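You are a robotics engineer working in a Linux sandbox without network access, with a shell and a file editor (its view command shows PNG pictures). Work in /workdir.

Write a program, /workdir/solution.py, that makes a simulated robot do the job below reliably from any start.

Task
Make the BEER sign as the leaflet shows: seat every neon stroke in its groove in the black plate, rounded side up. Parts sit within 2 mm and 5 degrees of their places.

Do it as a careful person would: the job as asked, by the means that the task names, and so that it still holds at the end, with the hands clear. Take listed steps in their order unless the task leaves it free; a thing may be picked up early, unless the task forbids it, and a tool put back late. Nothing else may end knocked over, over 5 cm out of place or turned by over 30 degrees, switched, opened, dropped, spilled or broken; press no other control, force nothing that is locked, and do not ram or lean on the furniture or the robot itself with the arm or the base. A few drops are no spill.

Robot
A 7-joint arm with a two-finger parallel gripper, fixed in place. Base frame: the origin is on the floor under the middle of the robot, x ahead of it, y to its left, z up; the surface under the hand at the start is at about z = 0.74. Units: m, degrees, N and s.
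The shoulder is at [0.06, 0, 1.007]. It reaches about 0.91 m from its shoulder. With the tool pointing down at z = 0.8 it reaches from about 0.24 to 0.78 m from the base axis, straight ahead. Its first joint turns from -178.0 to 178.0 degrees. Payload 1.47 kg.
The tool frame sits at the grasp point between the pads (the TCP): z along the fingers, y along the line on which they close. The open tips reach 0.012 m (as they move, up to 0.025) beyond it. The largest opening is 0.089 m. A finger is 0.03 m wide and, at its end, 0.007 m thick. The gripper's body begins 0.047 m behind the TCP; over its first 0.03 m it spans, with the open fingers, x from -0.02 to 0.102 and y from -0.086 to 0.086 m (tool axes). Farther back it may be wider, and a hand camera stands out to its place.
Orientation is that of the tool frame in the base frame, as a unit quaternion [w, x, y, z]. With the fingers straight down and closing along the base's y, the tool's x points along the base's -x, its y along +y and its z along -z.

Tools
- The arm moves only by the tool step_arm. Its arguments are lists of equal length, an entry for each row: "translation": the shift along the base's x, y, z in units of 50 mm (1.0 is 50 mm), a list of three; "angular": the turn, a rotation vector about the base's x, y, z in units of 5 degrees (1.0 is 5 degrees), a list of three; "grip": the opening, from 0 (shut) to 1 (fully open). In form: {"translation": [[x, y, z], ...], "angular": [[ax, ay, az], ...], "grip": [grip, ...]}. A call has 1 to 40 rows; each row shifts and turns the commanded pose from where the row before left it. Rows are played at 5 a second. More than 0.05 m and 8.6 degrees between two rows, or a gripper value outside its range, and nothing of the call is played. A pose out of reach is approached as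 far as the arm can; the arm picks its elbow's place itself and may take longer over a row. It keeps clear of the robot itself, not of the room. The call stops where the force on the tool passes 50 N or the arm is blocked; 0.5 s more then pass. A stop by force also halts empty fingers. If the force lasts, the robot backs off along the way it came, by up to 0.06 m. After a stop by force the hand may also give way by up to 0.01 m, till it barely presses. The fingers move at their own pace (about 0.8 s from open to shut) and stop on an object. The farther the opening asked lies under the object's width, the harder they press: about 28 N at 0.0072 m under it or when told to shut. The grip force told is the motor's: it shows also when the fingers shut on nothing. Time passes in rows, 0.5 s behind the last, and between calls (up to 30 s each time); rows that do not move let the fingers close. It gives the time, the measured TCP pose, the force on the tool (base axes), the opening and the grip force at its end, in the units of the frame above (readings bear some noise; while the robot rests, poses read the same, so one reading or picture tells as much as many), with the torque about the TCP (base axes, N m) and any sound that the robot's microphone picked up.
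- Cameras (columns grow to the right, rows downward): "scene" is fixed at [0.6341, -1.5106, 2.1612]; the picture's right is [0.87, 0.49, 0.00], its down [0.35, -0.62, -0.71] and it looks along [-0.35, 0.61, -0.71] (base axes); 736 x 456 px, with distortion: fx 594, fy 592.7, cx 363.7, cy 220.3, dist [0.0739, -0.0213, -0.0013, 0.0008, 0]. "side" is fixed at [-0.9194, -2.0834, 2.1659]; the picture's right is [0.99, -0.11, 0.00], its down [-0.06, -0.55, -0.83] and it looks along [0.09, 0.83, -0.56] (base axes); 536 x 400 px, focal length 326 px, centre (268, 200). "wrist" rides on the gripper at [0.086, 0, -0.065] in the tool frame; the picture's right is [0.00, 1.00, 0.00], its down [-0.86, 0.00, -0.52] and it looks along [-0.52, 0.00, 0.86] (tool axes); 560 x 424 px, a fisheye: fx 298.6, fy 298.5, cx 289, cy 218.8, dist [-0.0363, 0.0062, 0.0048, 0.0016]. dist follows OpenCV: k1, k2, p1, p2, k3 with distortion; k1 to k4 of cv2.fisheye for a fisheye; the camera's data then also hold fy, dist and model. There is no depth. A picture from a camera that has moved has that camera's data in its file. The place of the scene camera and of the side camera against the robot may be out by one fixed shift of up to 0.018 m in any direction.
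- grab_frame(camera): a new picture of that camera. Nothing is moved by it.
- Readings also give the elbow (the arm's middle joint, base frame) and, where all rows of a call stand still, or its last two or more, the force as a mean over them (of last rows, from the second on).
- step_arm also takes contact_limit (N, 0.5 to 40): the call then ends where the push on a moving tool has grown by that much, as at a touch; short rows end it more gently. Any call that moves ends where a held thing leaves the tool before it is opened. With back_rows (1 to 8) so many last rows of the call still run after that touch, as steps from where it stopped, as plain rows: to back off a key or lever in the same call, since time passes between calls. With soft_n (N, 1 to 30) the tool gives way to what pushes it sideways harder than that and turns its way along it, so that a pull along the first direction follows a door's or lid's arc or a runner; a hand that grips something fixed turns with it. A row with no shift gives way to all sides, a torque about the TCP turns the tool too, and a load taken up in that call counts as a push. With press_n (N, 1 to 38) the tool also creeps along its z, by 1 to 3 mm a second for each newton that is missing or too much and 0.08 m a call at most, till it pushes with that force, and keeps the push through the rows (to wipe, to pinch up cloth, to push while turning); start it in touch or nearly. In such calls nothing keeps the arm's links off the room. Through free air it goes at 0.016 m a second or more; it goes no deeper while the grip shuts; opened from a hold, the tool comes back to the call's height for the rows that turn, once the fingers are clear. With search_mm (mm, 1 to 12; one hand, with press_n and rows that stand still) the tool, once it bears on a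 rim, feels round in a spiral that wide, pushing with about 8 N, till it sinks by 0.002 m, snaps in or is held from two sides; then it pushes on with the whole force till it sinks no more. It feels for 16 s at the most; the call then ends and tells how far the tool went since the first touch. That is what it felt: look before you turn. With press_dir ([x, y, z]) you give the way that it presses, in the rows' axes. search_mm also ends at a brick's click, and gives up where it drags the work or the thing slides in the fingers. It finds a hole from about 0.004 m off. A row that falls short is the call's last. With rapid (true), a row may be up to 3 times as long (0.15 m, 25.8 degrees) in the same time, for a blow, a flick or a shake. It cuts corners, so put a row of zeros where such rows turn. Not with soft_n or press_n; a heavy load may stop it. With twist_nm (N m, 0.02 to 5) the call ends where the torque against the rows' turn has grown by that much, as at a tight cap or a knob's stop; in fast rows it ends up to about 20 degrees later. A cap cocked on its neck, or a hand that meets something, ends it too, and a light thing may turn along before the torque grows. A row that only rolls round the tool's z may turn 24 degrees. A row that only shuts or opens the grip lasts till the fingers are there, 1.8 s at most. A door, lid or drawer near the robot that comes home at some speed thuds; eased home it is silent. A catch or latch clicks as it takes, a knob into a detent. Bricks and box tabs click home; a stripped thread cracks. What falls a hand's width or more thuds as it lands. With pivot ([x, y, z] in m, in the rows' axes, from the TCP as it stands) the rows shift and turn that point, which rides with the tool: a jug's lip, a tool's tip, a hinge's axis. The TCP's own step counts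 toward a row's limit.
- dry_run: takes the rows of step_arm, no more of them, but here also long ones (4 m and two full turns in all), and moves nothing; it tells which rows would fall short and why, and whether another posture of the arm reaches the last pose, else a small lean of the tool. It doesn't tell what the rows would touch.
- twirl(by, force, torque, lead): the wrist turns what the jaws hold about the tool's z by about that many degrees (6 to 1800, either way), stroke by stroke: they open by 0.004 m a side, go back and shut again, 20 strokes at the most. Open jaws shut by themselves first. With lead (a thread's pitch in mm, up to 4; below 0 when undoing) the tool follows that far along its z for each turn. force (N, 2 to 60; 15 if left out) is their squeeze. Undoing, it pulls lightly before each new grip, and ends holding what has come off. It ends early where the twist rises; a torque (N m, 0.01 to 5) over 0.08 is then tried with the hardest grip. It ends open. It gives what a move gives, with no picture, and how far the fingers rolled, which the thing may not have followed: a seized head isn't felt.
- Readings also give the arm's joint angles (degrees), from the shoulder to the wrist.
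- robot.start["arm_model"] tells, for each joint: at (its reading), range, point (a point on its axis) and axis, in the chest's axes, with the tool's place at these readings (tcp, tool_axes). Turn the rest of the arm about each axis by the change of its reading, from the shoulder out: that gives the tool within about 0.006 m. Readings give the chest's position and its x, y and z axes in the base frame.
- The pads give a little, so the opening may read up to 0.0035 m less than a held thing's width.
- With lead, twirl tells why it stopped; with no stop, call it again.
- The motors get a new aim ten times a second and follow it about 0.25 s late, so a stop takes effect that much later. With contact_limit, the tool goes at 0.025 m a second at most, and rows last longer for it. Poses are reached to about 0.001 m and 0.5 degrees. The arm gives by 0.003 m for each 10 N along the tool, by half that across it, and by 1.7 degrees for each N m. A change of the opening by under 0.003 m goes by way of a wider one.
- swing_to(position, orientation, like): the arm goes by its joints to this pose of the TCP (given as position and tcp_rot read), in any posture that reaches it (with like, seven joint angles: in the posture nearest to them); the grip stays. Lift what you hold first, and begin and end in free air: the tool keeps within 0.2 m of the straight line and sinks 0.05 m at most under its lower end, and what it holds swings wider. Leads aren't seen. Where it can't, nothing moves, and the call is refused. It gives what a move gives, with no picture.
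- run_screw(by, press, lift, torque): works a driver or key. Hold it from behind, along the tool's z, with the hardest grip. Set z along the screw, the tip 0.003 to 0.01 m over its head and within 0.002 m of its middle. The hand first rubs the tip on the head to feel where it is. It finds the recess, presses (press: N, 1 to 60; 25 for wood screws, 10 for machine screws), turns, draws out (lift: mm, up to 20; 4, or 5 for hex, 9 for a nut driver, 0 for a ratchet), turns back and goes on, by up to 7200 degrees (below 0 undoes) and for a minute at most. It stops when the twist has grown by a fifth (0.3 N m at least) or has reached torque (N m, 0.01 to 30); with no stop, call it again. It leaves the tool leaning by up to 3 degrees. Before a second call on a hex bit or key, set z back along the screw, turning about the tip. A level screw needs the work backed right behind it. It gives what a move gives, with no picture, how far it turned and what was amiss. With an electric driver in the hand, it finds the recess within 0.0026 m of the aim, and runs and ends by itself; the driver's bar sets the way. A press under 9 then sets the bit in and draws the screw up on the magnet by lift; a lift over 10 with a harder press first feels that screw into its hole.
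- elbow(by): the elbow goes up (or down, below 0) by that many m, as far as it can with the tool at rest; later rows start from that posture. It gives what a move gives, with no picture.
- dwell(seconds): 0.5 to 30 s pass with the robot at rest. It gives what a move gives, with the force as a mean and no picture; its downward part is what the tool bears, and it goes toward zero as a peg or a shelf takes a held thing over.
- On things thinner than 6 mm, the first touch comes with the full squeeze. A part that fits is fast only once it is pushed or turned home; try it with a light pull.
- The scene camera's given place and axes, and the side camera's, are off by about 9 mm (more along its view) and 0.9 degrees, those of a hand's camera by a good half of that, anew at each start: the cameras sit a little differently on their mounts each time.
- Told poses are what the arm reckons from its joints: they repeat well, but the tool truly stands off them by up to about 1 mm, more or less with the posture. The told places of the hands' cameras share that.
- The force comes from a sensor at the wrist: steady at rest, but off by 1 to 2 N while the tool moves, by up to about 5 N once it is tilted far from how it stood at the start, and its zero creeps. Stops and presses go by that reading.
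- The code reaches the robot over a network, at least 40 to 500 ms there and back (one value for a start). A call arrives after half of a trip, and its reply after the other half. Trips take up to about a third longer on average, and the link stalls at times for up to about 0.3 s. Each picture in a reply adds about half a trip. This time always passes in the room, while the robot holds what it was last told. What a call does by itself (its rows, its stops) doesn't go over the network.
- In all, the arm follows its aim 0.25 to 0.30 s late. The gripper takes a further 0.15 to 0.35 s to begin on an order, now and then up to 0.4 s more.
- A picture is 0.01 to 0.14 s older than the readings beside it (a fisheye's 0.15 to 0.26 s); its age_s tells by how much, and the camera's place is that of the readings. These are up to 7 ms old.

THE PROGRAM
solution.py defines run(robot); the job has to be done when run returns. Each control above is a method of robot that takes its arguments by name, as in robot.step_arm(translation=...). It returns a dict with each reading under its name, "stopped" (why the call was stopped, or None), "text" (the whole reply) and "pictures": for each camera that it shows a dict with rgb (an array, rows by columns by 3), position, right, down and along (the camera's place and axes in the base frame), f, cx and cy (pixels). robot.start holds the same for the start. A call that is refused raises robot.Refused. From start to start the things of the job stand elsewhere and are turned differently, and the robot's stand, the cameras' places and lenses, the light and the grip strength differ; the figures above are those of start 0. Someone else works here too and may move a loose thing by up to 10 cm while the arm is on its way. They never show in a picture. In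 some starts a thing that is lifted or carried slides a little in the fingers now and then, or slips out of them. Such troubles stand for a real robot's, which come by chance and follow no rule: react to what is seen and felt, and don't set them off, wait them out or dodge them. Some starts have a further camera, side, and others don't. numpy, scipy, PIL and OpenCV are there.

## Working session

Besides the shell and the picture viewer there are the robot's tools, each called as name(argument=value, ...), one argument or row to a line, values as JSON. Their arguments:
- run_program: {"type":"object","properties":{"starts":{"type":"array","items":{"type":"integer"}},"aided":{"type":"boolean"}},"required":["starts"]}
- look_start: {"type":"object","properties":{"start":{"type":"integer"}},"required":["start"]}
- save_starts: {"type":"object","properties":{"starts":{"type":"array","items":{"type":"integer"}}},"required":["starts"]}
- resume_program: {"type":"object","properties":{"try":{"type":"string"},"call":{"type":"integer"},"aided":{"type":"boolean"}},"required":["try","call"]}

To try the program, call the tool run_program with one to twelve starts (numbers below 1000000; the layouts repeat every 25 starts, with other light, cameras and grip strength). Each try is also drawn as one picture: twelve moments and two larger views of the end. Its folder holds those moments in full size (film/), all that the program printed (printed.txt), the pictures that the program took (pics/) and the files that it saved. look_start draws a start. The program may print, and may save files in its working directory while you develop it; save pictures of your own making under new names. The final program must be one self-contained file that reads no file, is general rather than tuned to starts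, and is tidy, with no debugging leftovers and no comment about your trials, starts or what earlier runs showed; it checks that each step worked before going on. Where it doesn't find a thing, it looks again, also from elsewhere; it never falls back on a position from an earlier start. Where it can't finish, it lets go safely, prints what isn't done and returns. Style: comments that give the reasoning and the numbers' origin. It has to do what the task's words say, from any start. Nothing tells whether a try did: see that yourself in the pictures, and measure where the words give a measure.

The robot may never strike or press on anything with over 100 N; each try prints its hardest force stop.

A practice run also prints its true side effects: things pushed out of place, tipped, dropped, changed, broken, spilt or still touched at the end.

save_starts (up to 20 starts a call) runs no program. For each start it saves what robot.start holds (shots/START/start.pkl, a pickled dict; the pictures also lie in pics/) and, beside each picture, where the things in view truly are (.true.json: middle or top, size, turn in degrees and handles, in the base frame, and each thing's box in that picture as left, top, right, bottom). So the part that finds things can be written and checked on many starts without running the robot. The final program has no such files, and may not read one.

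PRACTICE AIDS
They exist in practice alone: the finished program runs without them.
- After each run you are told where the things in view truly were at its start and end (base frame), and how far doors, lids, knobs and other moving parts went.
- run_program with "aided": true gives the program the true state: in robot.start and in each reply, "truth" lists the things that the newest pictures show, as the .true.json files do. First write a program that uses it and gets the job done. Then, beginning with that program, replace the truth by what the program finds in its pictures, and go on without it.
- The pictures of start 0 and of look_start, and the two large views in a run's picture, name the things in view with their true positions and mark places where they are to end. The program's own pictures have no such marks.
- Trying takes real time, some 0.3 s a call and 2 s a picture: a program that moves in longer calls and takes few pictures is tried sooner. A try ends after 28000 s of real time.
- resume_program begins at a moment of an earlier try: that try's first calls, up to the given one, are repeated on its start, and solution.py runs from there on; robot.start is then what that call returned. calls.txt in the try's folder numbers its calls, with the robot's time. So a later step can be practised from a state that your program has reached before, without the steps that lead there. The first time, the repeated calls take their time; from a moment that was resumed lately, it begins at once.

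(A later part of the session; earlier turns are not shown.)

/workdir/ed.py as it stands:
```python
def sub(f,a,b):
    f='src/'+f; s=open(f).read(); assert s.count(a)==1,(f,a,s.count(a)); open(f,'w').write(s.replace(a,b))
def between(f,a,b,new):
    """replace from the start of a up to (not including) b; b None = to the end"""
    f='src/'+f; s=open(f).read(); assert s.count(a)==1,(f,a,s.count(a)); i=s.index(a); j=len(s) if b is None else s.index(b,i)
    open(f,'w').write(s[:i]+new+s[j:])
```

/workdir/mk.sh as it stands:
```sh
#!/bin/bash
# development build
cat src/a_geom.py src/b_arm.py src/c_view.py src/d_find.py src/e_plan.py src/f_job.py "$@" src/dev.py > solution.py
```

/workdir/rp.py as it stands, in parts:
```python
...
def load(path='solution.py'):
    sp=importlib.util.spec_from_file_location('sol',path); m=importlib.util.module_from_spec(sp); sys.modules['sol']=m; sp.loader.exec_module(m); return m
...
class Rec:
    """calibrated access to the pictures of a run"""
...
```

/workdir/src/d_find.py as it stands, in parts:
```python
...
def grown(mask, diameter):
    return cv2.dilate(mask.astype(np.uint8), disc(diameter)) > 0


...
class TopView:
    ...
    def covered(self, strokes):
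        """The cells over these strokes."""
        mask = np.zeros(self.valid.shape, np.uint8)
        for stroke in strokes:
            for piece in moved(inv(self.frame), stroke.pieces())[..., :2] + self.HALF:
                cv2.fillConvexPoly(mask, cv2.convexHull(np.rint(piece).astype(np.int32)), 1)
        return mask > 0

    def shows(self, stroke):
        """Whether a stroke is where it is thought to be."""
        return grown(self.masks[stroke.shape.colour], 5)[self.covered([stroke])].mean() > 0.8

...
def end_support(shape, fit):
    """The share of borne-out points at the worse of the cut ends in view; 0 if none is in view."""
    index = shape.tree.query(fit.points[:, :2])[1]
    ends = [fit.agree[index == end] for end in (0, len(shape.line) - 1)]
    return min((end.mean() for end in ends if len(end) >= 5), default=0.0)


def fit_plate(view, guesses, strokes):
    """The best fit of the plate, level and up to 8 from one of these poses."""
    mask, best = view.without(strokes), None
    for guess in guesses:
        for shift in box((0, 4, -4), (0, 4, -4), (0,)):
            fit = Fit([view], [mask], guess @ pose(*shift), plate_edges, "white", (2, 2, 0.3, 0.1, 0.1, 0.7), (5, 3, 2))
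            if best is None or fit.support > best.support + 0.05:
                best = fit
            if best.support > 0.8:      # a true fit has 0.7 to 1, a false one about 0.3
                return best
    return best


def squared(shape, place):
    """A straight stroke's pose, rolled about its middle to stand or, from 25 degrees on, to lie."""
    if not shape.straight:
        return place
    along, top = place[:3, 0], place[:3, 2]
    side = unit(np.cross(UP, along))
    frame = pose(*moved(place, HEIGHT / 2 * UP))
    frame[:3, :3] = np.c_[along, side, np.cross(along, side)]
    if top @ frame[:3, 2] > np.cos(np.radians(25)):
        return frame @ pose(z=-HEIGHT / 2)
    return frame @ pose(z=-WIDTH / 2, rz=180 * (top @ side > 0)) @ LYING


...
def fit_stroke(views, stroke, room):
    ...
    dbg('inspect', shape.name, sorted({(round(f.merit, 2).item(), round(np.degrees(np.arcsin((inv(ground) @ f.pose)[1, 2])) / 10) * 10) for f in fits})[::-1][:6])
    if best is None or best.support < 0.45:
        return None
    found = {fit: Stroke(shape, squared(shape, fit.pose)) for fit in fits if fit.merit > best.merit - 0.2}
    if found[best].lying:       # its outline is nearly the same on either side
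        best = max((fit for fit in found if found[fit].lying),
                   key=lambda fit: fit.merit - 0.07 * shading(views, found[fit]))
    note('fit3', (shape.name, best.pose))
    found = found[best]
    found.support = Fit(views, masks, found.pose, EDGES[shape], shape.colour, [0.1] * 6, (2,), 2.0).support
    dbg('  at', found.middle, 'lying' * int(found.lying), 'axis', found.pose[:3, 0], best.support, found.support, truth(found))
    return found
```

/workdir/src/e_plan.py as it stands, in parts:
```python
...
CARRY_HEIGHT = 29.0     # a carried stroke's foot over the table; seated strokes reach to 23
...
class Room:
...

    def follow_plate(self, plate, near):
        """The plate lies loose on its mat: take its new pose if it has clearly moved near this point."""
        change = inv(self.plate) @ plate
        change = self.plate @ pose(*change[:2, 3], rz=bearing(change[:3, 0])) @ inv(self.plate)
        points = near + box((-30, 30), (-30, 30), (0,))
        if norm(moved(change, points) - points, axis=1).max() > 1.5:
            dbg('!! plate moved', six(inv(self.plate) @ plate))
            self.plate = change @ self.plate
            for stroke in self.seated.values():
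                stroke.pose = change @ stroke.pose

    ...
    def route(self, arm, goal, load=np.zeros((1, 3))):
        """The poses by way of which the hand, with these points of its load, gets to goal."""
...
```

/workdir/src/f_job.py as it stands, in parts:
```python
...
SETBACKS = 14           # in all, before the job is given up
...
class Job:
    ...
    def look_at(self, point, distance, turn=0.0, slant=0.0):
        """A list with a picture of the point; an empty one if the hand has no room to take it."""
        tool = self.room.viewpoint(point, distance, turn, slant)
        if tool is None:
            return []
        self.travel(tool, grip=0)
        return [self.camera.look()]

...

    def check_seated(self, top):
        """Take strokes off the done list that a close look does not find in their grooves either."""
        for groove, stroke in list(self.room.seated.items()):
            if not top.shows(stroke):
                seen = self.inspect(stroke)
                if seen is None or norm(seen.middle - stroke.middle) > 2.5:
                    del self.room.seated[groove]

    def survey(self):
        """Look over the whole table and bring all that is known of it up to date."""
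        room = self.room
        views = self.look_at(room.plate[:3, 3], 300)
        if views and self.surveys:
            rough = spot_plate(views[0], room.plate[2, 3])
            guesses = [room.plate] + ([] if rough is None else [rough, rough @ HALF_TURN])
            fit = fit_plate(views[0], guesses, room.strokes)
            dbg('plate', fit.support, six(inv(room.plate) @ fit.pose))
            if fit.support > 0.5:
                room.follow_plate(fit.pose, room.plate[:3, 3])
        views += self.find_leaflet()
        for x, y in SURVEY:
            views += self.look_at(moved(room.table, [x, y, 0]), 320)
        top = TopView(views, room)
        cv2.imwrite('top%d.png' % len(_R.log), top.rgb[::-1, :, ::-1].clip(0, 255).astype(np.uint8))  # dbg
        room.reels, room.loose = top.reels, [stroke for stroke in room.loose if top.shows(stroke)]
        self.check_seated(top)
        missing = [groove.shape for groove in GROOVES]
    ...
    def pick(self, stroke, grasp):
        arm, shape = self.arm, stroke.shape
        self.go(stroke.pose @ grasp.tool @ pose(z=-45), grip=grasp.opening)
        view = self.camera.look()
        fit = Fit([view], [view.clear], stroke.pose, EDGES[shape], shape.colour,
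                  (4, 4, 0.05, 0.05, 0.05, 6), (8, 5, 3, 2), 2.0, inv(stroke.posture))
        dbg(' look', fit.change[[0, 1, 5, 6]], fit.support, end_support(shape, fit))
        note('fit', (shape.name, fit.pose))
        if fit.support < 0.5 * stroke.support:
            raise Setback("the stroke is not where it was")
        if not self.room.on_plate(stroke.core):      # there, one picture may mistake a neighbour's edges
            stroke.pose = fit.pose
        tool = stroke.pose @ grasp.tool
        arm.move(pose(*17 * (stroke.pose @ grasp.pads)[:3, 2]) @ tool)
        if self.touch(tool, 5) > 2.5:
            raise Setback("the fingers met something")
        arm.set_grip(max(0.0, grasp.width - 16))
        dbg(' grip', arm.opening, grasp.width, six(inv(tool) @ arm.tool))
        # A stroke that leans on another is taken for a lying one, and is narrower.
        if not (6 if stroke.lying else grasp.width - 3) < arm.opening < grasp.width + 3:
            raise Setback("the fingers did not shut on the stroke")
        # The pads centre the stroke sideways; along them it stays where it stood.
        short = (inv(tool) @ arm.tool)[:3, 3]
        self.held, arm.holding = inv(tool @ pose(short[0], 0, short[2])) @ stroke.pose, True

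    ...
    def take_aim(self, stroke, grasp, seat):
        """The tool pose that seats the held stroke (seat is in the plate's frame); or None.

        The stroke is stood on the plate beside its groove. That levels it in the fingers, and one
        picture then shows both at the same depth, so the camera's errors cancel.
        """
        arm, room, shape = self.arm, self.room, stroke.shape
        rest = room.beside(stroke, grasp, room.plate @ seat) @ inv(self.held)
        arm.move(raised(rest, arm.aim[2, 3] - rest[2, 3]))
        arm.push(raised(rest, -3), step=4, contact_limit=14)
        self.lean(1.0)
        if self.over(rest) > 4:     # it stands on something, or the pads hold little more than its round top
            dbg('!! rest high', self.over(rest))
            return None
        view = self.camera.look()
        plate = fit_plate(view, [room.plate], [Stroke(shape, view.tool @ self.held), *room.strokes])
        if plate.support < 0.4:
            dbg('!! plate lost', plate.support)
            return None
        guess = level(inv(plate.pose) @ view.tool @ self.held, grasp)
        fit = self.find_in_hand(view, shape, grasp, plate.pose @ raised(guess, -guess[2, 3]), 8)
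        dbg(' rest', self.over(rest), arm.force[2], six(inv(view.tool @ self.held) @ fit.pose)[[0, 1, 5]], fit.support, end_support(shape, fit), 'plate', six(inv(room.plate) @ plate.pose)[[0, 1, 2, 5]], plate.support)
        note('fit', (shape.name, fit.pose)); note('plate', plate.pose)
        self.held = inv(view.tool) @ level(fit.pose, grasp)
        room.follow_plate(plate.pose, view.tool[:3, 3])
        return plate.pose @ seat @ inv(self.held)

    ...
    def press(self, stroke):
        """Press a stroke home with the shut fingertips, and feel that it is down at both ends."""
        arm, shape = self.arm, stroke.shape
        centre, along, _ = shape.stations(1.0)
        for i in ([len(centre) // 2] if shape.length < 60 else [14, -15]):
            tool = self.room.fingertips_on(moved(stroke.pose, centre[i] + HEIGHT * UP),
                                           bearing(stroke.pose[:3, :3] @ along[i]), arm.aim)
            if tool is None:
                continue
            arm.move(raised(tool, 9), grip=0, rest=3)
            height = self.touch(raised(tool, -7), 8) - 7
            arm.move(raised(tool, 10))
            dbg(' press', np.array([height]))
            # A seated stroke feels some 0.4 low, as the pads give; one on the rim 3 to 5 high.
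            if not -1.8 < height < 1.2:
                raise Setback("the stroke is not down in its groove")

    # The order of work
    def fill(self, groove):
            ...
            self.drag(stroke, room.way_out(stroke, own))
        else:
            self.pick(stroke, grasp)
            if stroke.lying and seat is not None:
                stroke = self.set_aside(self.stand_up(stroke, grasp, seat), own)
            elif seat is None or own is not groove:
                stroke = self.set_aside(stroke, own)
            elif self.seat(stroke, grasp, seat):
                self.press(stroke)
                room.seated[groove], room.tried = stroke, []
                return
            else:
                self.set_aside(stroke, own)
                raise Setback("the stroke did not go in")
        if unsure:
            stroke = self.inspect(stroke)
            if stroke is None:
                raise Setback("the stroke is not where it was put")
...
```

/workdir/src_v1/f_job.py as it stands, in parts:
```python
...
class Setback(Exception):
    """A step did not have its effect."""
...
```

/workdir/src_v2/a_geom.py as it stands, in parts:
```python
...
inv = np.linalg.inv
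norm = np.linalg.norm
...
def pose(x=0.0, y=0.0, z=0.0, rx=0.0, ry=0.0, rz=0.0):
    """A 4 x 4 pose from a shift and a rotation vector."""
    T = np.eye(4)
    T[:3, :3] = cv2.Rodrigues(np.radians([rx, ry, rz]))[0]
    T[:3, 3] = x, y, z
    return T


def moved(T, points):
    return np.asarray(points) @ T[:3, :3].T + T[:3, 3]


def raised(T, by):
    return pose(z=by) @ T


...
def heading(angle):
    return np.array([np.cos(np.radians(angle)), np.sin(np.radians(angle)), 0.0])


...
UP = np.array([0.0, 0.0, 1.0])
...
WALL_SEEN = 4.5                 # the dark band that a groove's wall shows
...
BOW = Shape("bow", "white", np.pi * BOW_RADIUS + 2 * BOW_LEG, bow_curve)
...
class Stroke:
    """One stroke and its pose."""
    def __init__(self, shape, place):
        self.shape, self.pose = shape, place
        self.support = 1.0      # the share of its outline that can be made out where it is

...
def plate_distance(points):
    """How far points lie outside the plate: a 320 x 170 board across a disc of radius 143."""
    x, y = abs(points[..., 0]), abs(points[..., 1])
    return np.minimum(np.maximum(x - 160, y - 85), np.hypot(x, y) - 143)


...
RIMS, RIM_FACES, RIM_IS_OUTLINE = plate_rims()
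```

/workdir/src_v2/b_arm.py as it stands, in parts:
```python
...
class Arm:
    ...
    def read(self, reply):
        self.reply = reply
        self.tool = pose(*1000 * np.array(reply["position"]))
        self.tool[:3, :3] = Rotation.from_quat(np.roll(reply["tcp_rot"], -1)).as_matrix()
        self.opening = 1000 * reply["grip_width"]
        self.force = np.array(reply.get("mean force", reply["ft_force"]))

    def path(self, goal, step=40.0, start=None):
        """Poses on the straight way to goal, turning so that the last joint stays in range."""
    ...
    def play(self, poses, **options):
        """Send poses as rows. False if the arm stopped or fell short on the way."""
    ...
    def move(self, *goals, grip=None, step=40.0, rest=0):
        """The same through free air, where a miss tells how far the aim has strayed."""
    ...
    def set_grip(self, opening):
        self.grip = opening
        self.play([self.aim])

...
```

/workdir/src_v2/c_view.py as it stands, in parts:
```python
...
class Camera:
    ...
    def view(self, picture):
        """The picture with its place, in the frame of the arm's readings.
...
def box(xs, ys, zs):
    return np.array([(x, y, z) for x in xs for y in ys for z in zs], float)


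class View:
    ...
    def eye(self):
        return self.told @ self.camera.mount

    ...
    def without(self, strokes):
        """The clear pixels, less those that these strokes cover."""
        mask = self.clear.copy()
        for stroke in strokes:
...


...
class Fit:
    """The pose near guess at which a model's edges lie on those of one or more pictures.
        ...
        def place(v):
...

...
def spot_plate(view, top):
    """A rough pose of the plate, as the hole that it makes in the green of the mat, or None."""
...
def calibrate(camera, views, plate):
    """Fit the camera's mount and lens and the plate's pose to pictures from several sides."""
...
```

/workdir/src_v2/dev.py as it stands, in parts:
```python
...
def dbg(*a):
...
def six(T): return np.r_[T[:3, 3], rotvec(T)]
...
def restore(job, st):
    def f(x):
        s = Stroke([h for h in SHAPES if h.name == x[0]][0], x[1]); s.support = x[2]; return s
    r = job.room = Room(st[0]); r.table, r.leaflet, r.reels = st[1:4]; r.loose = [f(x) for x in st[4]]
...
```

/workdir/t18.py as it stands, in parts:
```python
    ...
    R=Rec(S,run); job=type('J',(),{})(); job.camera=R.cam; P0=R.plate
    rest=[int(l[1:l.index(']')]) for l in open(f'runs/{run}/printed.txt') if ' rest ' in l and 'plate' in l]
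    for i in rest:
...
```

```bash
cd /workdir && cat runs/018*/printed.txt runs/01[01]*/printed.txt | grep ' look ' | awk '{print $(NF-1), $NF}' | sort -k2 -n | head -14 | tr '\n' ';'; echo; cat runs/018*/printed.txt runs/01[01]*/printed.txt | grep ' look ' | awk '{print $(NF-1), $NF}' | sort -k1 -n | head -10 | tr '\n' ';'; echo;  cat runs/018*/printed.txt | grep ' hand ' | awk '{print $(NF-3), $(NF-2)}' | sort -k2 -n | head -14 | tr '\n' ';'; echo; cat runs/018*/printed.txt | grep ' hand ' | awk '{print $(NF-3), $(NF-2)}' | sort -k1 -n | head -10 | tr '\n' ';'
cat > e2.py <<'EOF'
from ed import *
between('c_view.py', "    # A wall's width in pixels;", 'def stroke_edges', '''    # A wall's width in pixels; the two edges of a thinner one than 1.5 run together,
    # and so do the two rims of a groove that is seen at a flat angle.
    band = 300 * WALL_SEEN * facing / norm(sight, axis=1) / norm(np.cross(sight, tangents), axis=1)
    steep = (RIM_IS_OUTLINE | (abs(facing) < 1.2 * eye[2])) & (norm(sight[:, :2], axis=1) < 2.2 * eye[2])
    foot = steep & (band > 1.5) & ~RIM_IS_OUTLINE
    rim = foot | (steep & (band < 0.5))
    return (np.r_[RIMS[rim], RIMS[foot] - WALL_SEEN * UP], np.r_[tangents[rim], tangents[foot]],
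            np.r_[RIM_FACES[rim], RIM_FACES[foot]], np.r_[-1.0 * foot[rim], np.ones(foot.sum())])


''')
EOF
python3 e2.py; ./mk.sh; cat > t19.py <<'EOF'
from rp import *
S=load(); from numpy.linalg import inv, norm
rng=np.random.default_rng(0); false=[]; true=[]
for run in sys.argv[1:]:
    R=Rec(S,run); job=type('J',(),{})(); job.camera=R.cam; P0=R.plate
    for i in [int(l[1:l.index(']')]) for l in open(f'runs/{run}/printed.txt') if (' rest ' in l or ' hand ' in l) and 'plate' in l]:
        S.restore(job,[n for n in R.notes if n[1]=='state' and n[0]<=i][-1][2]); room=job.room; v=R.view(i)
        held=[n[2] for n in R.notes if n[0]==i and n[1]=='fit'][0]; sh=[h for h in S.SHAPES if h.name==held[0]][0]
        mask=v.without(room.strokes+[S.Stroke(sh,held[1])])
        true.append(S.Fit([v],[mask],P0,S.plate_edges,'white',(1,1,.3,.05,.05,.1),(5,3,2)).support)
        false.append(S.Fit([v],[mask],P0@S.pose(*rng.uniform(6,40)*S.heading(rng.uniform(0,360))),S.plate_edges,'white',(1,1,.3,.05,.05,.1),(5,3,2)).support)
    views=[R.view(i) for i in R.ids[:7]]; R.cam.mount=np.eye(4); R.cam.lens=np.zeros(4)
    p,s=S.calibrate(R.cam,views,S.spot_plate(views[0],752)); print(S.six(p),round(s,2),S.six(R.cam.mount),R.cam.lens)
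print(np.percentile(true,[0,5,50]),np.percentile(false,[50,90,95,100]))
EOF
echo; python3 t19.py $(ls runs | grep ^018); grep -h felt runs/018*/printed.txt
```

```text
0.5 0.0;0.75 0.0;0.86 0.0;0.82 0.42;0.9 0.54;0.95 0.55;0.96 0.56;0.9 0.57;0.92 0.62;0.92 0.62;0.92 0.62;0.93 0.62;0.95 0.62;0.71 0.67;
0.5 0.0;0.62 0.71;0.63 0.71;0.67 0.71;0.67 1.0;0.67 1.0;0.68 0.83;0.69 0.71;0.69 0.89;0.7 0.71;
0.48 0.0;0.56 0.0;0.6 0.0;0.62 0.0;0.63 0.0;0.64 0.0;0.66 0.0;0.67 0.0;0.7 0.0;0.71 0.0;0.72 0.0;0.72 0.0;0.76 0.0;0.77 0.0;
0.44 0.36;0.48 0.0;0.52 0.27;0.53 0.67;0.56 0.0;0.56 0.64;0.6 0.0;0.62 0.0;0.62 0.17;0.62 0.8;
[409.46 311.1  752.77  -0.04   0.02 -45.04] 0.9 [ 0.95  4.87 -4.21 -0.58  0.32 -0.22] [-0.51  0.11  0.25  0.04]
[446.26 346.09 751.3    0.05  -0.08 -45.06] 0.88 [ 0.96 -0.24 -7.87 -0.42  0.42  0.51] [-0.3   0.15  0.89 -0.18]
[459.98  30.28 751.43   0.06   0.08 -89.84] 0.89 [ 3.79 -2.57 -3.46 -0.09 -0.04 -0.07] [ 0.12  0.38 -0.13 -0.2 ]
[410.67 381.64 752.23  -0.03  -0.06 -44.98] 0.91 [ 0.26  1.71  3.51  0.08  0.15 -0.09] [-0.17  0.3  -0.16 -0.05]
[459.08  29.68 752.3   -0.08   0.02 -90.06] 0.89 [ 1.55 -4.46 -7.9  -0.28 -0.21  0.66] [ 0.34  0.85  0.49 -0.05]
[409.59 130.34 753.23  -0.03  -0.01 -89.61] 0.94 [ 0.89  1.31 -5.87 -0.47  0.2  -0.14] [ 0.36  0.73  0.33 -0.04]
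[0.58 0.78 0.91] [0.1  0.27 0.36 0.72]
[21] felt [-0.34 -0.77]
[21] felt [0.89 1.27]
[21] felt [0.9  0.85]
[21] felt [0.25 0.21]
[21] felt [-0.37 -0.58]
[21] felt [-0.39 -0.75]
```

```bash
cd /workdir; for r in $(ls runs | grep -E '^01[018]'); do ./lg $r | awk -v r=$r '/ cost /{n=$2" "$3} / look /&&$NF<0.5{print r,n,$0} / hand /&&$(NF-2)<0.3&&r~/^018/{print r,n,$0; getline; print "      ",$0}' | cut -c1-100; done | head -60
```

```text
011_start31 lower bow [227] look [-0.57 0.4 0.21 0.92] 0.5 0.0
018_start10 top bar [261] hand [0.12 0.08 0.17 0.02] 0.78 0.0 plate 0.96
       [265] rest 0.45 2.7 [-0.34 -0.08 0] 0.92 0.9 plate [0.22 0.06 0.27 0] 0.88
018_start10 middle bar [287] hand [0.05 0.16 -0.08 0.01] 0.67 0.0 plate 0.93
       [291] rest -0.31 3.3 [0.37 -0.01 -0.01] 0.85 0.8 plate [0.4 -0.08 0.03 -0.02] 0.93
018_start10 middle bar [349] look [-0.75 0.62 2.55 0.81] 0.82 0.42
018_start31 upper bow [161] hand [-0.22 0.15 0 0.18] 0.71 0.0 plate 0.96
       [165] rest -0.32 2.7 [0.17 -0.03 -0.21] 0.89 0.8 plate [0.03 0.17 -0.16 -0.01] 0.93
018_start31 leg of [260] hand [-0.42 0.05 -0.33 -0.01] 0.83 0.0 plate 0.88
       [264] rest 0.11 3.8 [-0.3 0.05 0.03] 0.89 0.69 plate [-0.4 0.03 -0.3 -0.06] 0.87
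018_start31 top bar [282] hand [0.12 0 -0.52 0.01] 0.6 0.0 plate 0.94
       [286] rest 0.07 2.5 [-0.2 -0.17 0] 0.68 0.5 plate [-0.49 -0.39 0.06 -0.03] 0.89
018_start31 middle bar [305] hand [-0.03 0.13 -0.5 0.01] 0.62 0.0 plate 0.92
       [309] rest -0.04 3.0 [-0.31 -0.03 -0] 0.96 0.95 plate [-0.11 -0.22 0.12 -0.01] 0.95
018_start31 bottom bar [327] hand [-0.41 0.28 0.7 0.02] 0.7 0.0 plate 0.94
       [331] rest 0.1 2.9 [0.08 0.09 -0] 0.7 0.33 plate [-0.28 -0.03 0.27 0.04] 0.91
018_start31 bottom bar [405] hand [0.87 0.05 0.01 0.01] 0.77 0.0 plate 0.91
       [409] rest 1.46 3.9 [-1.1 0.26 0.03] 0.81 0.0 plate [-0.2 0.07 0.04 0.08] 0.94
018_start5 upper bow [167] hand [0.2 0.06 -0.01 0.29] 0.79 0.0 plate 0.97
       [171] rest -0.45 2.4 [0.25 -0.05 -0.04] 0.97 0.9 plate [0.26 0.1 -0.29 0] 0.95
018_start5 top bar [272] hand [-0.07 -0.23 -1 0] 0.72 0.17 plate 0.94
       [276] rest -0.5 2.6 [0.42 -0.21 -0.04] 0.9 0.83 plate [0.01 0.25 -0.01 0.01] 0.82
018_start5 bottom bar [318] hand [0.18 0.09 -0.1 -0.03] 0.74 0.17 plate 0.93
       [322] rest -0.3 2.7 [0.12 -0.03 0.04] 0.89 0.85 plate [0.04 0.47 0.12 0.02] 0.84
018_start7 top bar [278] hand [-0.42 -0.07 0 -0] 0.63 0.0 plate 0.95
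       [282] rest 0.11 1.8 [-0.05 -0.03 0] 0.92 0.9 plate [-0.2 0.26 0.27 -0.04] 0.83
018_start7 middle bar [301] hand [-0.01 -0.14 -0.29 0] 0.62 0.17 plate 0.92
       [305] rest 0.18 1.4 [-0.25 0.15 0] 0.79 0.71 plate [-0.1 0.37 0.02 -0.05] 0.92
018_start8 upper bow [167] hand [0.83 0.1 -0.01 -0.07] 0.52 0.27 plate 0.91
       [171] rest -0.16 2.3 [-0.38 0.02 -0.15] 0.83 0.5 plate [0.27 0.15 0.21 -0.03] 0.91
018_start8 top bar [270] hand [0.21 -0.2 -0.75 -0] 0.56 0.0 plate 0.94
       [274] rest -0.19 3.0 [-0.02 -0.03 -0.04] 0.92 0.88 plate [0.14 0.01 0.28 -0.02] 0.85
018_start8 middle bar [293] hand [-0.39 -0.15 -0.47 -0.02] 0.48 0.0 plate 0.93
       [297] rest 0.17 2.6 [-0.22 -0.1 -0.01] 0.88 0.83 plate [0.27 0.01 0.43 -0.05] 0.95
018_start8 bottom bar [318] hand [-0.42 -0.08 -0.05 -0.02] 0.76 0.0 plate 0.94
       [322] rest -0.07 2.3 [0.15 0.11 0] 1.0 1.0 plate [0.58 0.19 0.25 -0] 0.83
018_start8 upper blue [417] look [-1.68 2.08 -0.19 0.13] 0.86 0.0
018_start8 upper blue [423] hand [-12 0.1 0 -0.11] 0.77 0.0 plate 0.86
       [427] rest -0.33 1.9 [-8 -0.01 0.02] 0.83 0.0 plate [0 0.13 0.49 0.12] 0.69
018_start9 upper bow [161] hand [-0.15 -0.22 0.01 0.35] 0.72 0.0 plate 0.97
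       [165] rest -0.61 3.1 [0.53 -0.08 -0.1] 0.9 1.0 plate [0.09 0.31 0.36 -0.02] 0.94
018_start9 top bar [328] hand [-0.62 -0.23 -0.86 -0.02] 0.64 0.0 plate 0.96
       [332] rest -0.12 3.7 [0.17 -0.06 0.01] 0.88 0.84 plate [0.23 0.35 0.28 -0.07] 0.88
018_start9 middle bar [351] hand [0.14 -0.23 -0.54 -0.01] 0.72 0.0 plate 0.95
       [355] rest -0.12 3.3 [0.21 0.02 0.02] 0.85 0.8 plate [-0.12 0.51 0.02 -0.08] 0.95
018_start9 bottom bar [375] hand [-0.75 -0.21 -0.18 -0.04] 0.75 0.14 plate 0.96
       [379] rest -0.1 3.3 [-0.03 0.18 0.04] 1.0 1.0 plate [-0.4 0.53 -0.04 -0.08] 0.87
018_start9 middle bar [424] hand [0.31 0.19 0.05 -0.03] 0.66 0.0 plate 0.94
       [428] rest -2.27 3.2 [0.15 -0.12 0.03] 0.73 0.68 plate [-0.29 -0.07 0.14 -0.1] 0.9
018_start9 bottom bar [445] look [-0.72 -0.36 -1.02 0.55] 0.75 0.0
```

```bash
cd /workdir && cat > e3.py <<'EOF'
from ed import *
between('d_find.py', 'def fit_plate(', 'def squared(', '''def fit_plate(view, guesses, strokes):
    """The best fit of the plate: where it was, else level and up to 8 from one of these poses.

    A true fit has a support of 0.6 to 1, a false one of 0.1 to 0.4.
    """
    def fit_from(guess, spread):
        return Fit([view], [mask], guess, plate_edges, "white", spread, (5, 3, 2))

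    mask = view.without(strokes)
    best = fit_from(guesses[0], (1, 1, 0.3, 0.05, 0.05, 0.1))      # by this much the arm's readings err
    if best.support > 0.7:
        return best
    other = max((fit_from(guess @ pose(*shift), (2, 2, 0.3, 0.1, 0.1, 0.7))
                 for guess in guesses for shift in box((0, 4, -4), (0, 4, -4), (0,))), key=lambda fit: fit.support)
    return other if other.support > best.support + 0.15 else best


''')
sub('e_plan.py', '''    def follow_plate(self, plate, near):
        """The plate lies loose on its mat: take its new pose if it has clearly moved near this point."""''', '''    def follow_plate(self, plate):
        """The plate lies loose on its mat: take its new pose if a corner has clearly moved."""''')
sub('e_plan.py', '''        points = near + box((-30, 30), (-30, 30), (0,))
        if norm(moved(change, points) - points, axis=1).max() > 1.5:''', '''        corners = moved(self.plate, box((-140, 140), (-70, 70), (0,)))
        if norm(moved(change, corners) - corners, axis=1).max() > 1.8:''')
s=open('src/f_job.py').read().replace('room.follow_plate(plate.pose, view.tool[:3, 3])','room.follow_plate(plate.pose)').replace('room.follow_plate(fit.pose, room.plate[:3, 3])','room.follow_plate(fit.pose)'); open('src/f_job.py','w').write(s)
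sub('a_geom.py', '''        self.support = 1.0      # the share''', '''        self.inspected = False
        self.support = 1.0      # the share''')
sub('d_find.py', '''    found = found[best]
''', '''    found = found[best]
    found.inspected = True
''')
sub('f_job.py', '''        if fit.support < 0.5 * stroke.support:
''', '''        # Only its end tells if it has been moved lengthways.
        if fit.support < 0.5 * stroke.support or (end_support(shape, fit) < 0.3 and not stroke.inspected):
''')
between('f_job.py', '    def check_seated(', '    def survey(', '''    def check_seated(self, top):
        """Take strokes off the done list that are neither seen nor felt in their grooves."""
        for groove, stroke in list(self.room.seated.items()):
            if not top.shows(stroke):
                dbg('!! not shown', groove.name)
                self.look_at(stroke.middle, 160)
                if not self.press(stroke):
                    del self.room.seated[groove]

''')
sub('f_job.py', '''        """Press a stroke home with the shut fingertips, and feel that it is down at both ends."""''', '''        """Press a stroke home with the shut fingertips; True if it is felt to be down at both ends."""''')
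sub('f_job.py', '''            # A seated stroke feels some 0.4 low, as the pads give; one on the rim 3 to 5 high.
            if not -1.8 < height < 1.2:
                raise Setback("the stroke is not down in its groove")
''', '''            # A seated stroke feels some 0.4 low, give or take the arm's 1; one on the rim 3 to 5 high.
            if not -2.6 < height < 1.4:
                return False
        return True
''')
sub('f_job.py', '''                self.press(stroke)
                room.seated''', '''                if not self.press(stroke):
                    raise Setback("the stroke is not down in its groove")
                room.seated''')
sub('d_find.py', '''        """Whether a stroke is where it is thought to be."""
        return grown(self.masks[stroke.shape.colour], 5)[self.covered([stroke])].mean() > 0.8''', '''        """Whether a stroke is where it is thought to be, or lies under another there."""
        return grown(sum(self.masks.values()), 5)[self.covered([stroke])].mean() > 0.8''')
sub('dev.py', "s.support = x[2]; return s", "s.support = x[2]; s.inspected = x[2] < 1; return s")
EOF
python3 e3.py
cat > x_drop.py <<'EOF'
import random as _rnd
_carry = Job.carry; _g = _rnd.Random(); _seen = set(); SETBACKS = 60
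def _dropping(self, stroke, place):
    arm, shape = self.arm, stroke.shape
    key = len(self.room.seated)
    if key in _seen or stroke.lying or plate_distance(moved(inv(self.room.plate), place[:3, 3])) > 0: return _carry(self, stroke, place)
    _seen.add(key); _g.seed(key + int(1e4 * abs(self.camera.mount[0, 3])))
    height = self.room.table[2, 3] + CARRY_HEIGHT + shape.length / 40
    arm.move(raised(arm.aim, max(height - Stroke(shape, arm.tool @ self.held).bottom, 5)), step=10)
    stops = [arm.aim] + self.room.route(arm, raised(place, height - Stroke(shape, place).bottom) @ inv(self.held), moved(self.held, shape.line[::10]))
    poses = [p for a, b in zip(stops, stops[1:]) for p in arm.path(b, 20, a)]
    n = max(1, int(len(poses) * _g.uniform(0.2, 1.0) ** 0.7))
    arm.play(poses[:n]); arm.move(arm.aim @ pose(rx=_g.uniform(-25, 25) * (shape is not BOW), ry=_g.uniform(-4, 4)), rest=1)
    dbg('!! DROP', shape.name, moved(inv(self.room.table), arm.tool[:3, 3]).round())
    arm.holding = False; arm.set_grip(arm.opening + 22); arm.move(arm.aim, rest=2)
    raise Setback('dropped')
Job.carry = _dropping
EOF
./mk.sh x_drop.py; python3 -c "import solution"
```

```text
(no output)
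```

run_program(
  starts=[11,12],
  aided=true,
)

```text
start 11: the program ran to its end; ended at 4371 s after 2676 calls; force stops 0; side effects: none; picture: runs/019_start11/film.png
truly, at the start (base frame, m): white neon upright middle [0.233, 0.414, 0.748], turned 11.0 degrees; white neon upright middle [0.062, 0.628, 0.748], turned -135.0 degrees; white neon upright middle [0.14, 0.381, 0.748], turned -62.0 degrees; white neon upright middle [0.078, 0.595, 0.748], turned -142.0 degrees; white neon bow middle [0.301, 0.689, 0.748], turned 105.0 degrees; white neon bow middle [0.353, 0.562, 0.748], turned 170.0 degrees; white neon bow middle [0.756, 0.21, 0.748], turned 30.0 degrees; short white neon bar middle [0.676, -0.033, 0.748], turned -46.0 degrees; short white neon bar middle [0.554, 0.127, 0.748], turned -143.0 degrees; short white neon bar middle [0.682, 0.103, 0.748], turned 8.0 degrees; short white neon bar middle [0.711, 0.164, 0.748], turned -154.0 degrees; short white neon bar middle [0.615, 0.022, 0.748], turned 53.0 degrees; short white neon bar middle [0.771, 0.069, 0.748], turned 91.0 degrees; white neon leg middle [0.613, -0.095, 0.748], turned -49.0 degrees; long blue neon line middle [0.317, 0.423, 0.748], turned 46.0 degrees; long blue neon line middle [0.601, 0.141, 0.748], turned 45.0 degrees
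truly, at the end (base frame, m): white neon upright middle [0.351, 0.371, 0.755], turned -135.0 degrees; white neon upright middle [0.404, 0.319, 0.755], turned -135.0 degrees; white neon upright middle [0.456, 0.266, 0.755], turned -135.0 degrees; white neon upright middle [0.508, 0.213, 0.755], turned -135.0 degrees; white neon bow middle [0.354, 0.334, 0.755], turned -45.0 degrees; white neon bow middle [0.528, 0.241, 0.766], turned -86.0 degrees; white neon bow middle [0.387, 0.368, 0.755], turned -45.0 degrees; short white neon bar middle [0.503, 0.172, 0.768], turned 7.0 degrees; short white neon bar middle [0.474, 0.247, 0.755], turned -45.0 degrees; short white neon bar middle [0.451, 0.328, 0.755], turned -45.0 degrees; short white neon bar middle [0.422, 0.299, 0.755], turned 135.0 degrees; short white neon bar middle [0.503, 0.275, 0.755], turned 135.0 degrees; short white neon bar middle [0.393, 0.27, 0.755], turned 135.0 degrees; white neon leg middle [0.512, 0.174, 0.755], turned -101.0 degrees; long blue neon line middle [0.494, 0.325, 0.755], turned -45.0 degrees; long blue neon line middle [0.397, 0.227, 0.755], turned 135.0 degrees

start 12: the program ran to its end; ended at 14247 s after 4854 calls; force stops 0; side effects: none; picture: runs/019_start12/film.png
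truly, at the start (base frame, m): white neon upright middle [0.024, 0.426, 0.748], turned -55.0 degrees; white neon upright middle [0.098, 0.491, 0.748], turned 34.0 degrees; white neon upright middle [0.316, 0.688, 0.748], turned -28.0 degrees; white neon upright middle [0.077, 0.536, 0.748], turned -149.0 degrees; white neon bow middle [0.162, 0.648, 0.748], turned -13.0 degrees; white neon bow middle [0.103, 0.807, 0.748], turned 150.0 degrees; white neon bow middle [0.625, 0.262, 0.748], turned 68.0 degrees; short white neon bar middle [0.225, 0.259, 0.748], turned -23.0 degrees; short white neon bar middle [0.394, 0.118, 0.748], turned 48.0 degrees; short white neon bar middle [0.598, 0.162, 0.748], turned 66.0 degrees; short white neon bar middle [0.527, 0.172, 0.748], turned -48.0 degrees; short white neon bar middle [0.742, 0.006, 0.748], turned 152.0 degrees; white neon leg middle [0.699, 0.325, 0.748], turned -99.0 degrees; long blue neon line middle [0.203, 0.527, 0.748], turned 46.0 degrees; long blue neon line middle [0.518, 0.25, 0.748], turned -139.0 degrees; orange neon arc middle [-0.011, 0.698, 0.748], turned -164.0 degrees
truly, at the end (base frame, m): white neon upright middle [0.181, 0.467, 0.746], turned -124.0 degrees; white neon upright middle [0.098, 0.491, 0.748], turned 34.0 degrees; white neon upright middle [0.316, 0.688, 0.748], turned -28.0 degrees; white neon upright middle [0.077, 0.536, 0.748], turned -149.0 degrees; white neon bow middle [0.162, 0.648, 0.748], turned -13.0 degrees; white neon bow middle [0.103, 0.807, 0.748], turned 150.0 degrees; white neon bow middle [0.625, 0.262, 0.748], turned 68.0 degrees; short white neon bar middle [0.225, 0.259, 0.748], turned -23.0 degrees; short white neon bar middle [0.394, 0.118, 0.748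], turned 48.0 degrees; short white neon bar middle [0.654, 0.19, 0.748], turned -73.0 degrees; short white neon bar middle [0.598, 0.162, 0.748], turned 66.0 degrees; short white neon bar middle [0.527, 0.172, 0.748], turned -48.0 degrees; short white neon bar middle [0.742, 0.006, 0.748], turned 152.0 degrees; white neon leg middle [0.699, 0.325, 0.748], turned -99.0 degrees; long blue neon line middle [0.203, 0.527, 0.748], turned 46.0 degrees; long blue neon line middle [0.518, 0.25, 0.748], turned -139.0 degrees
```

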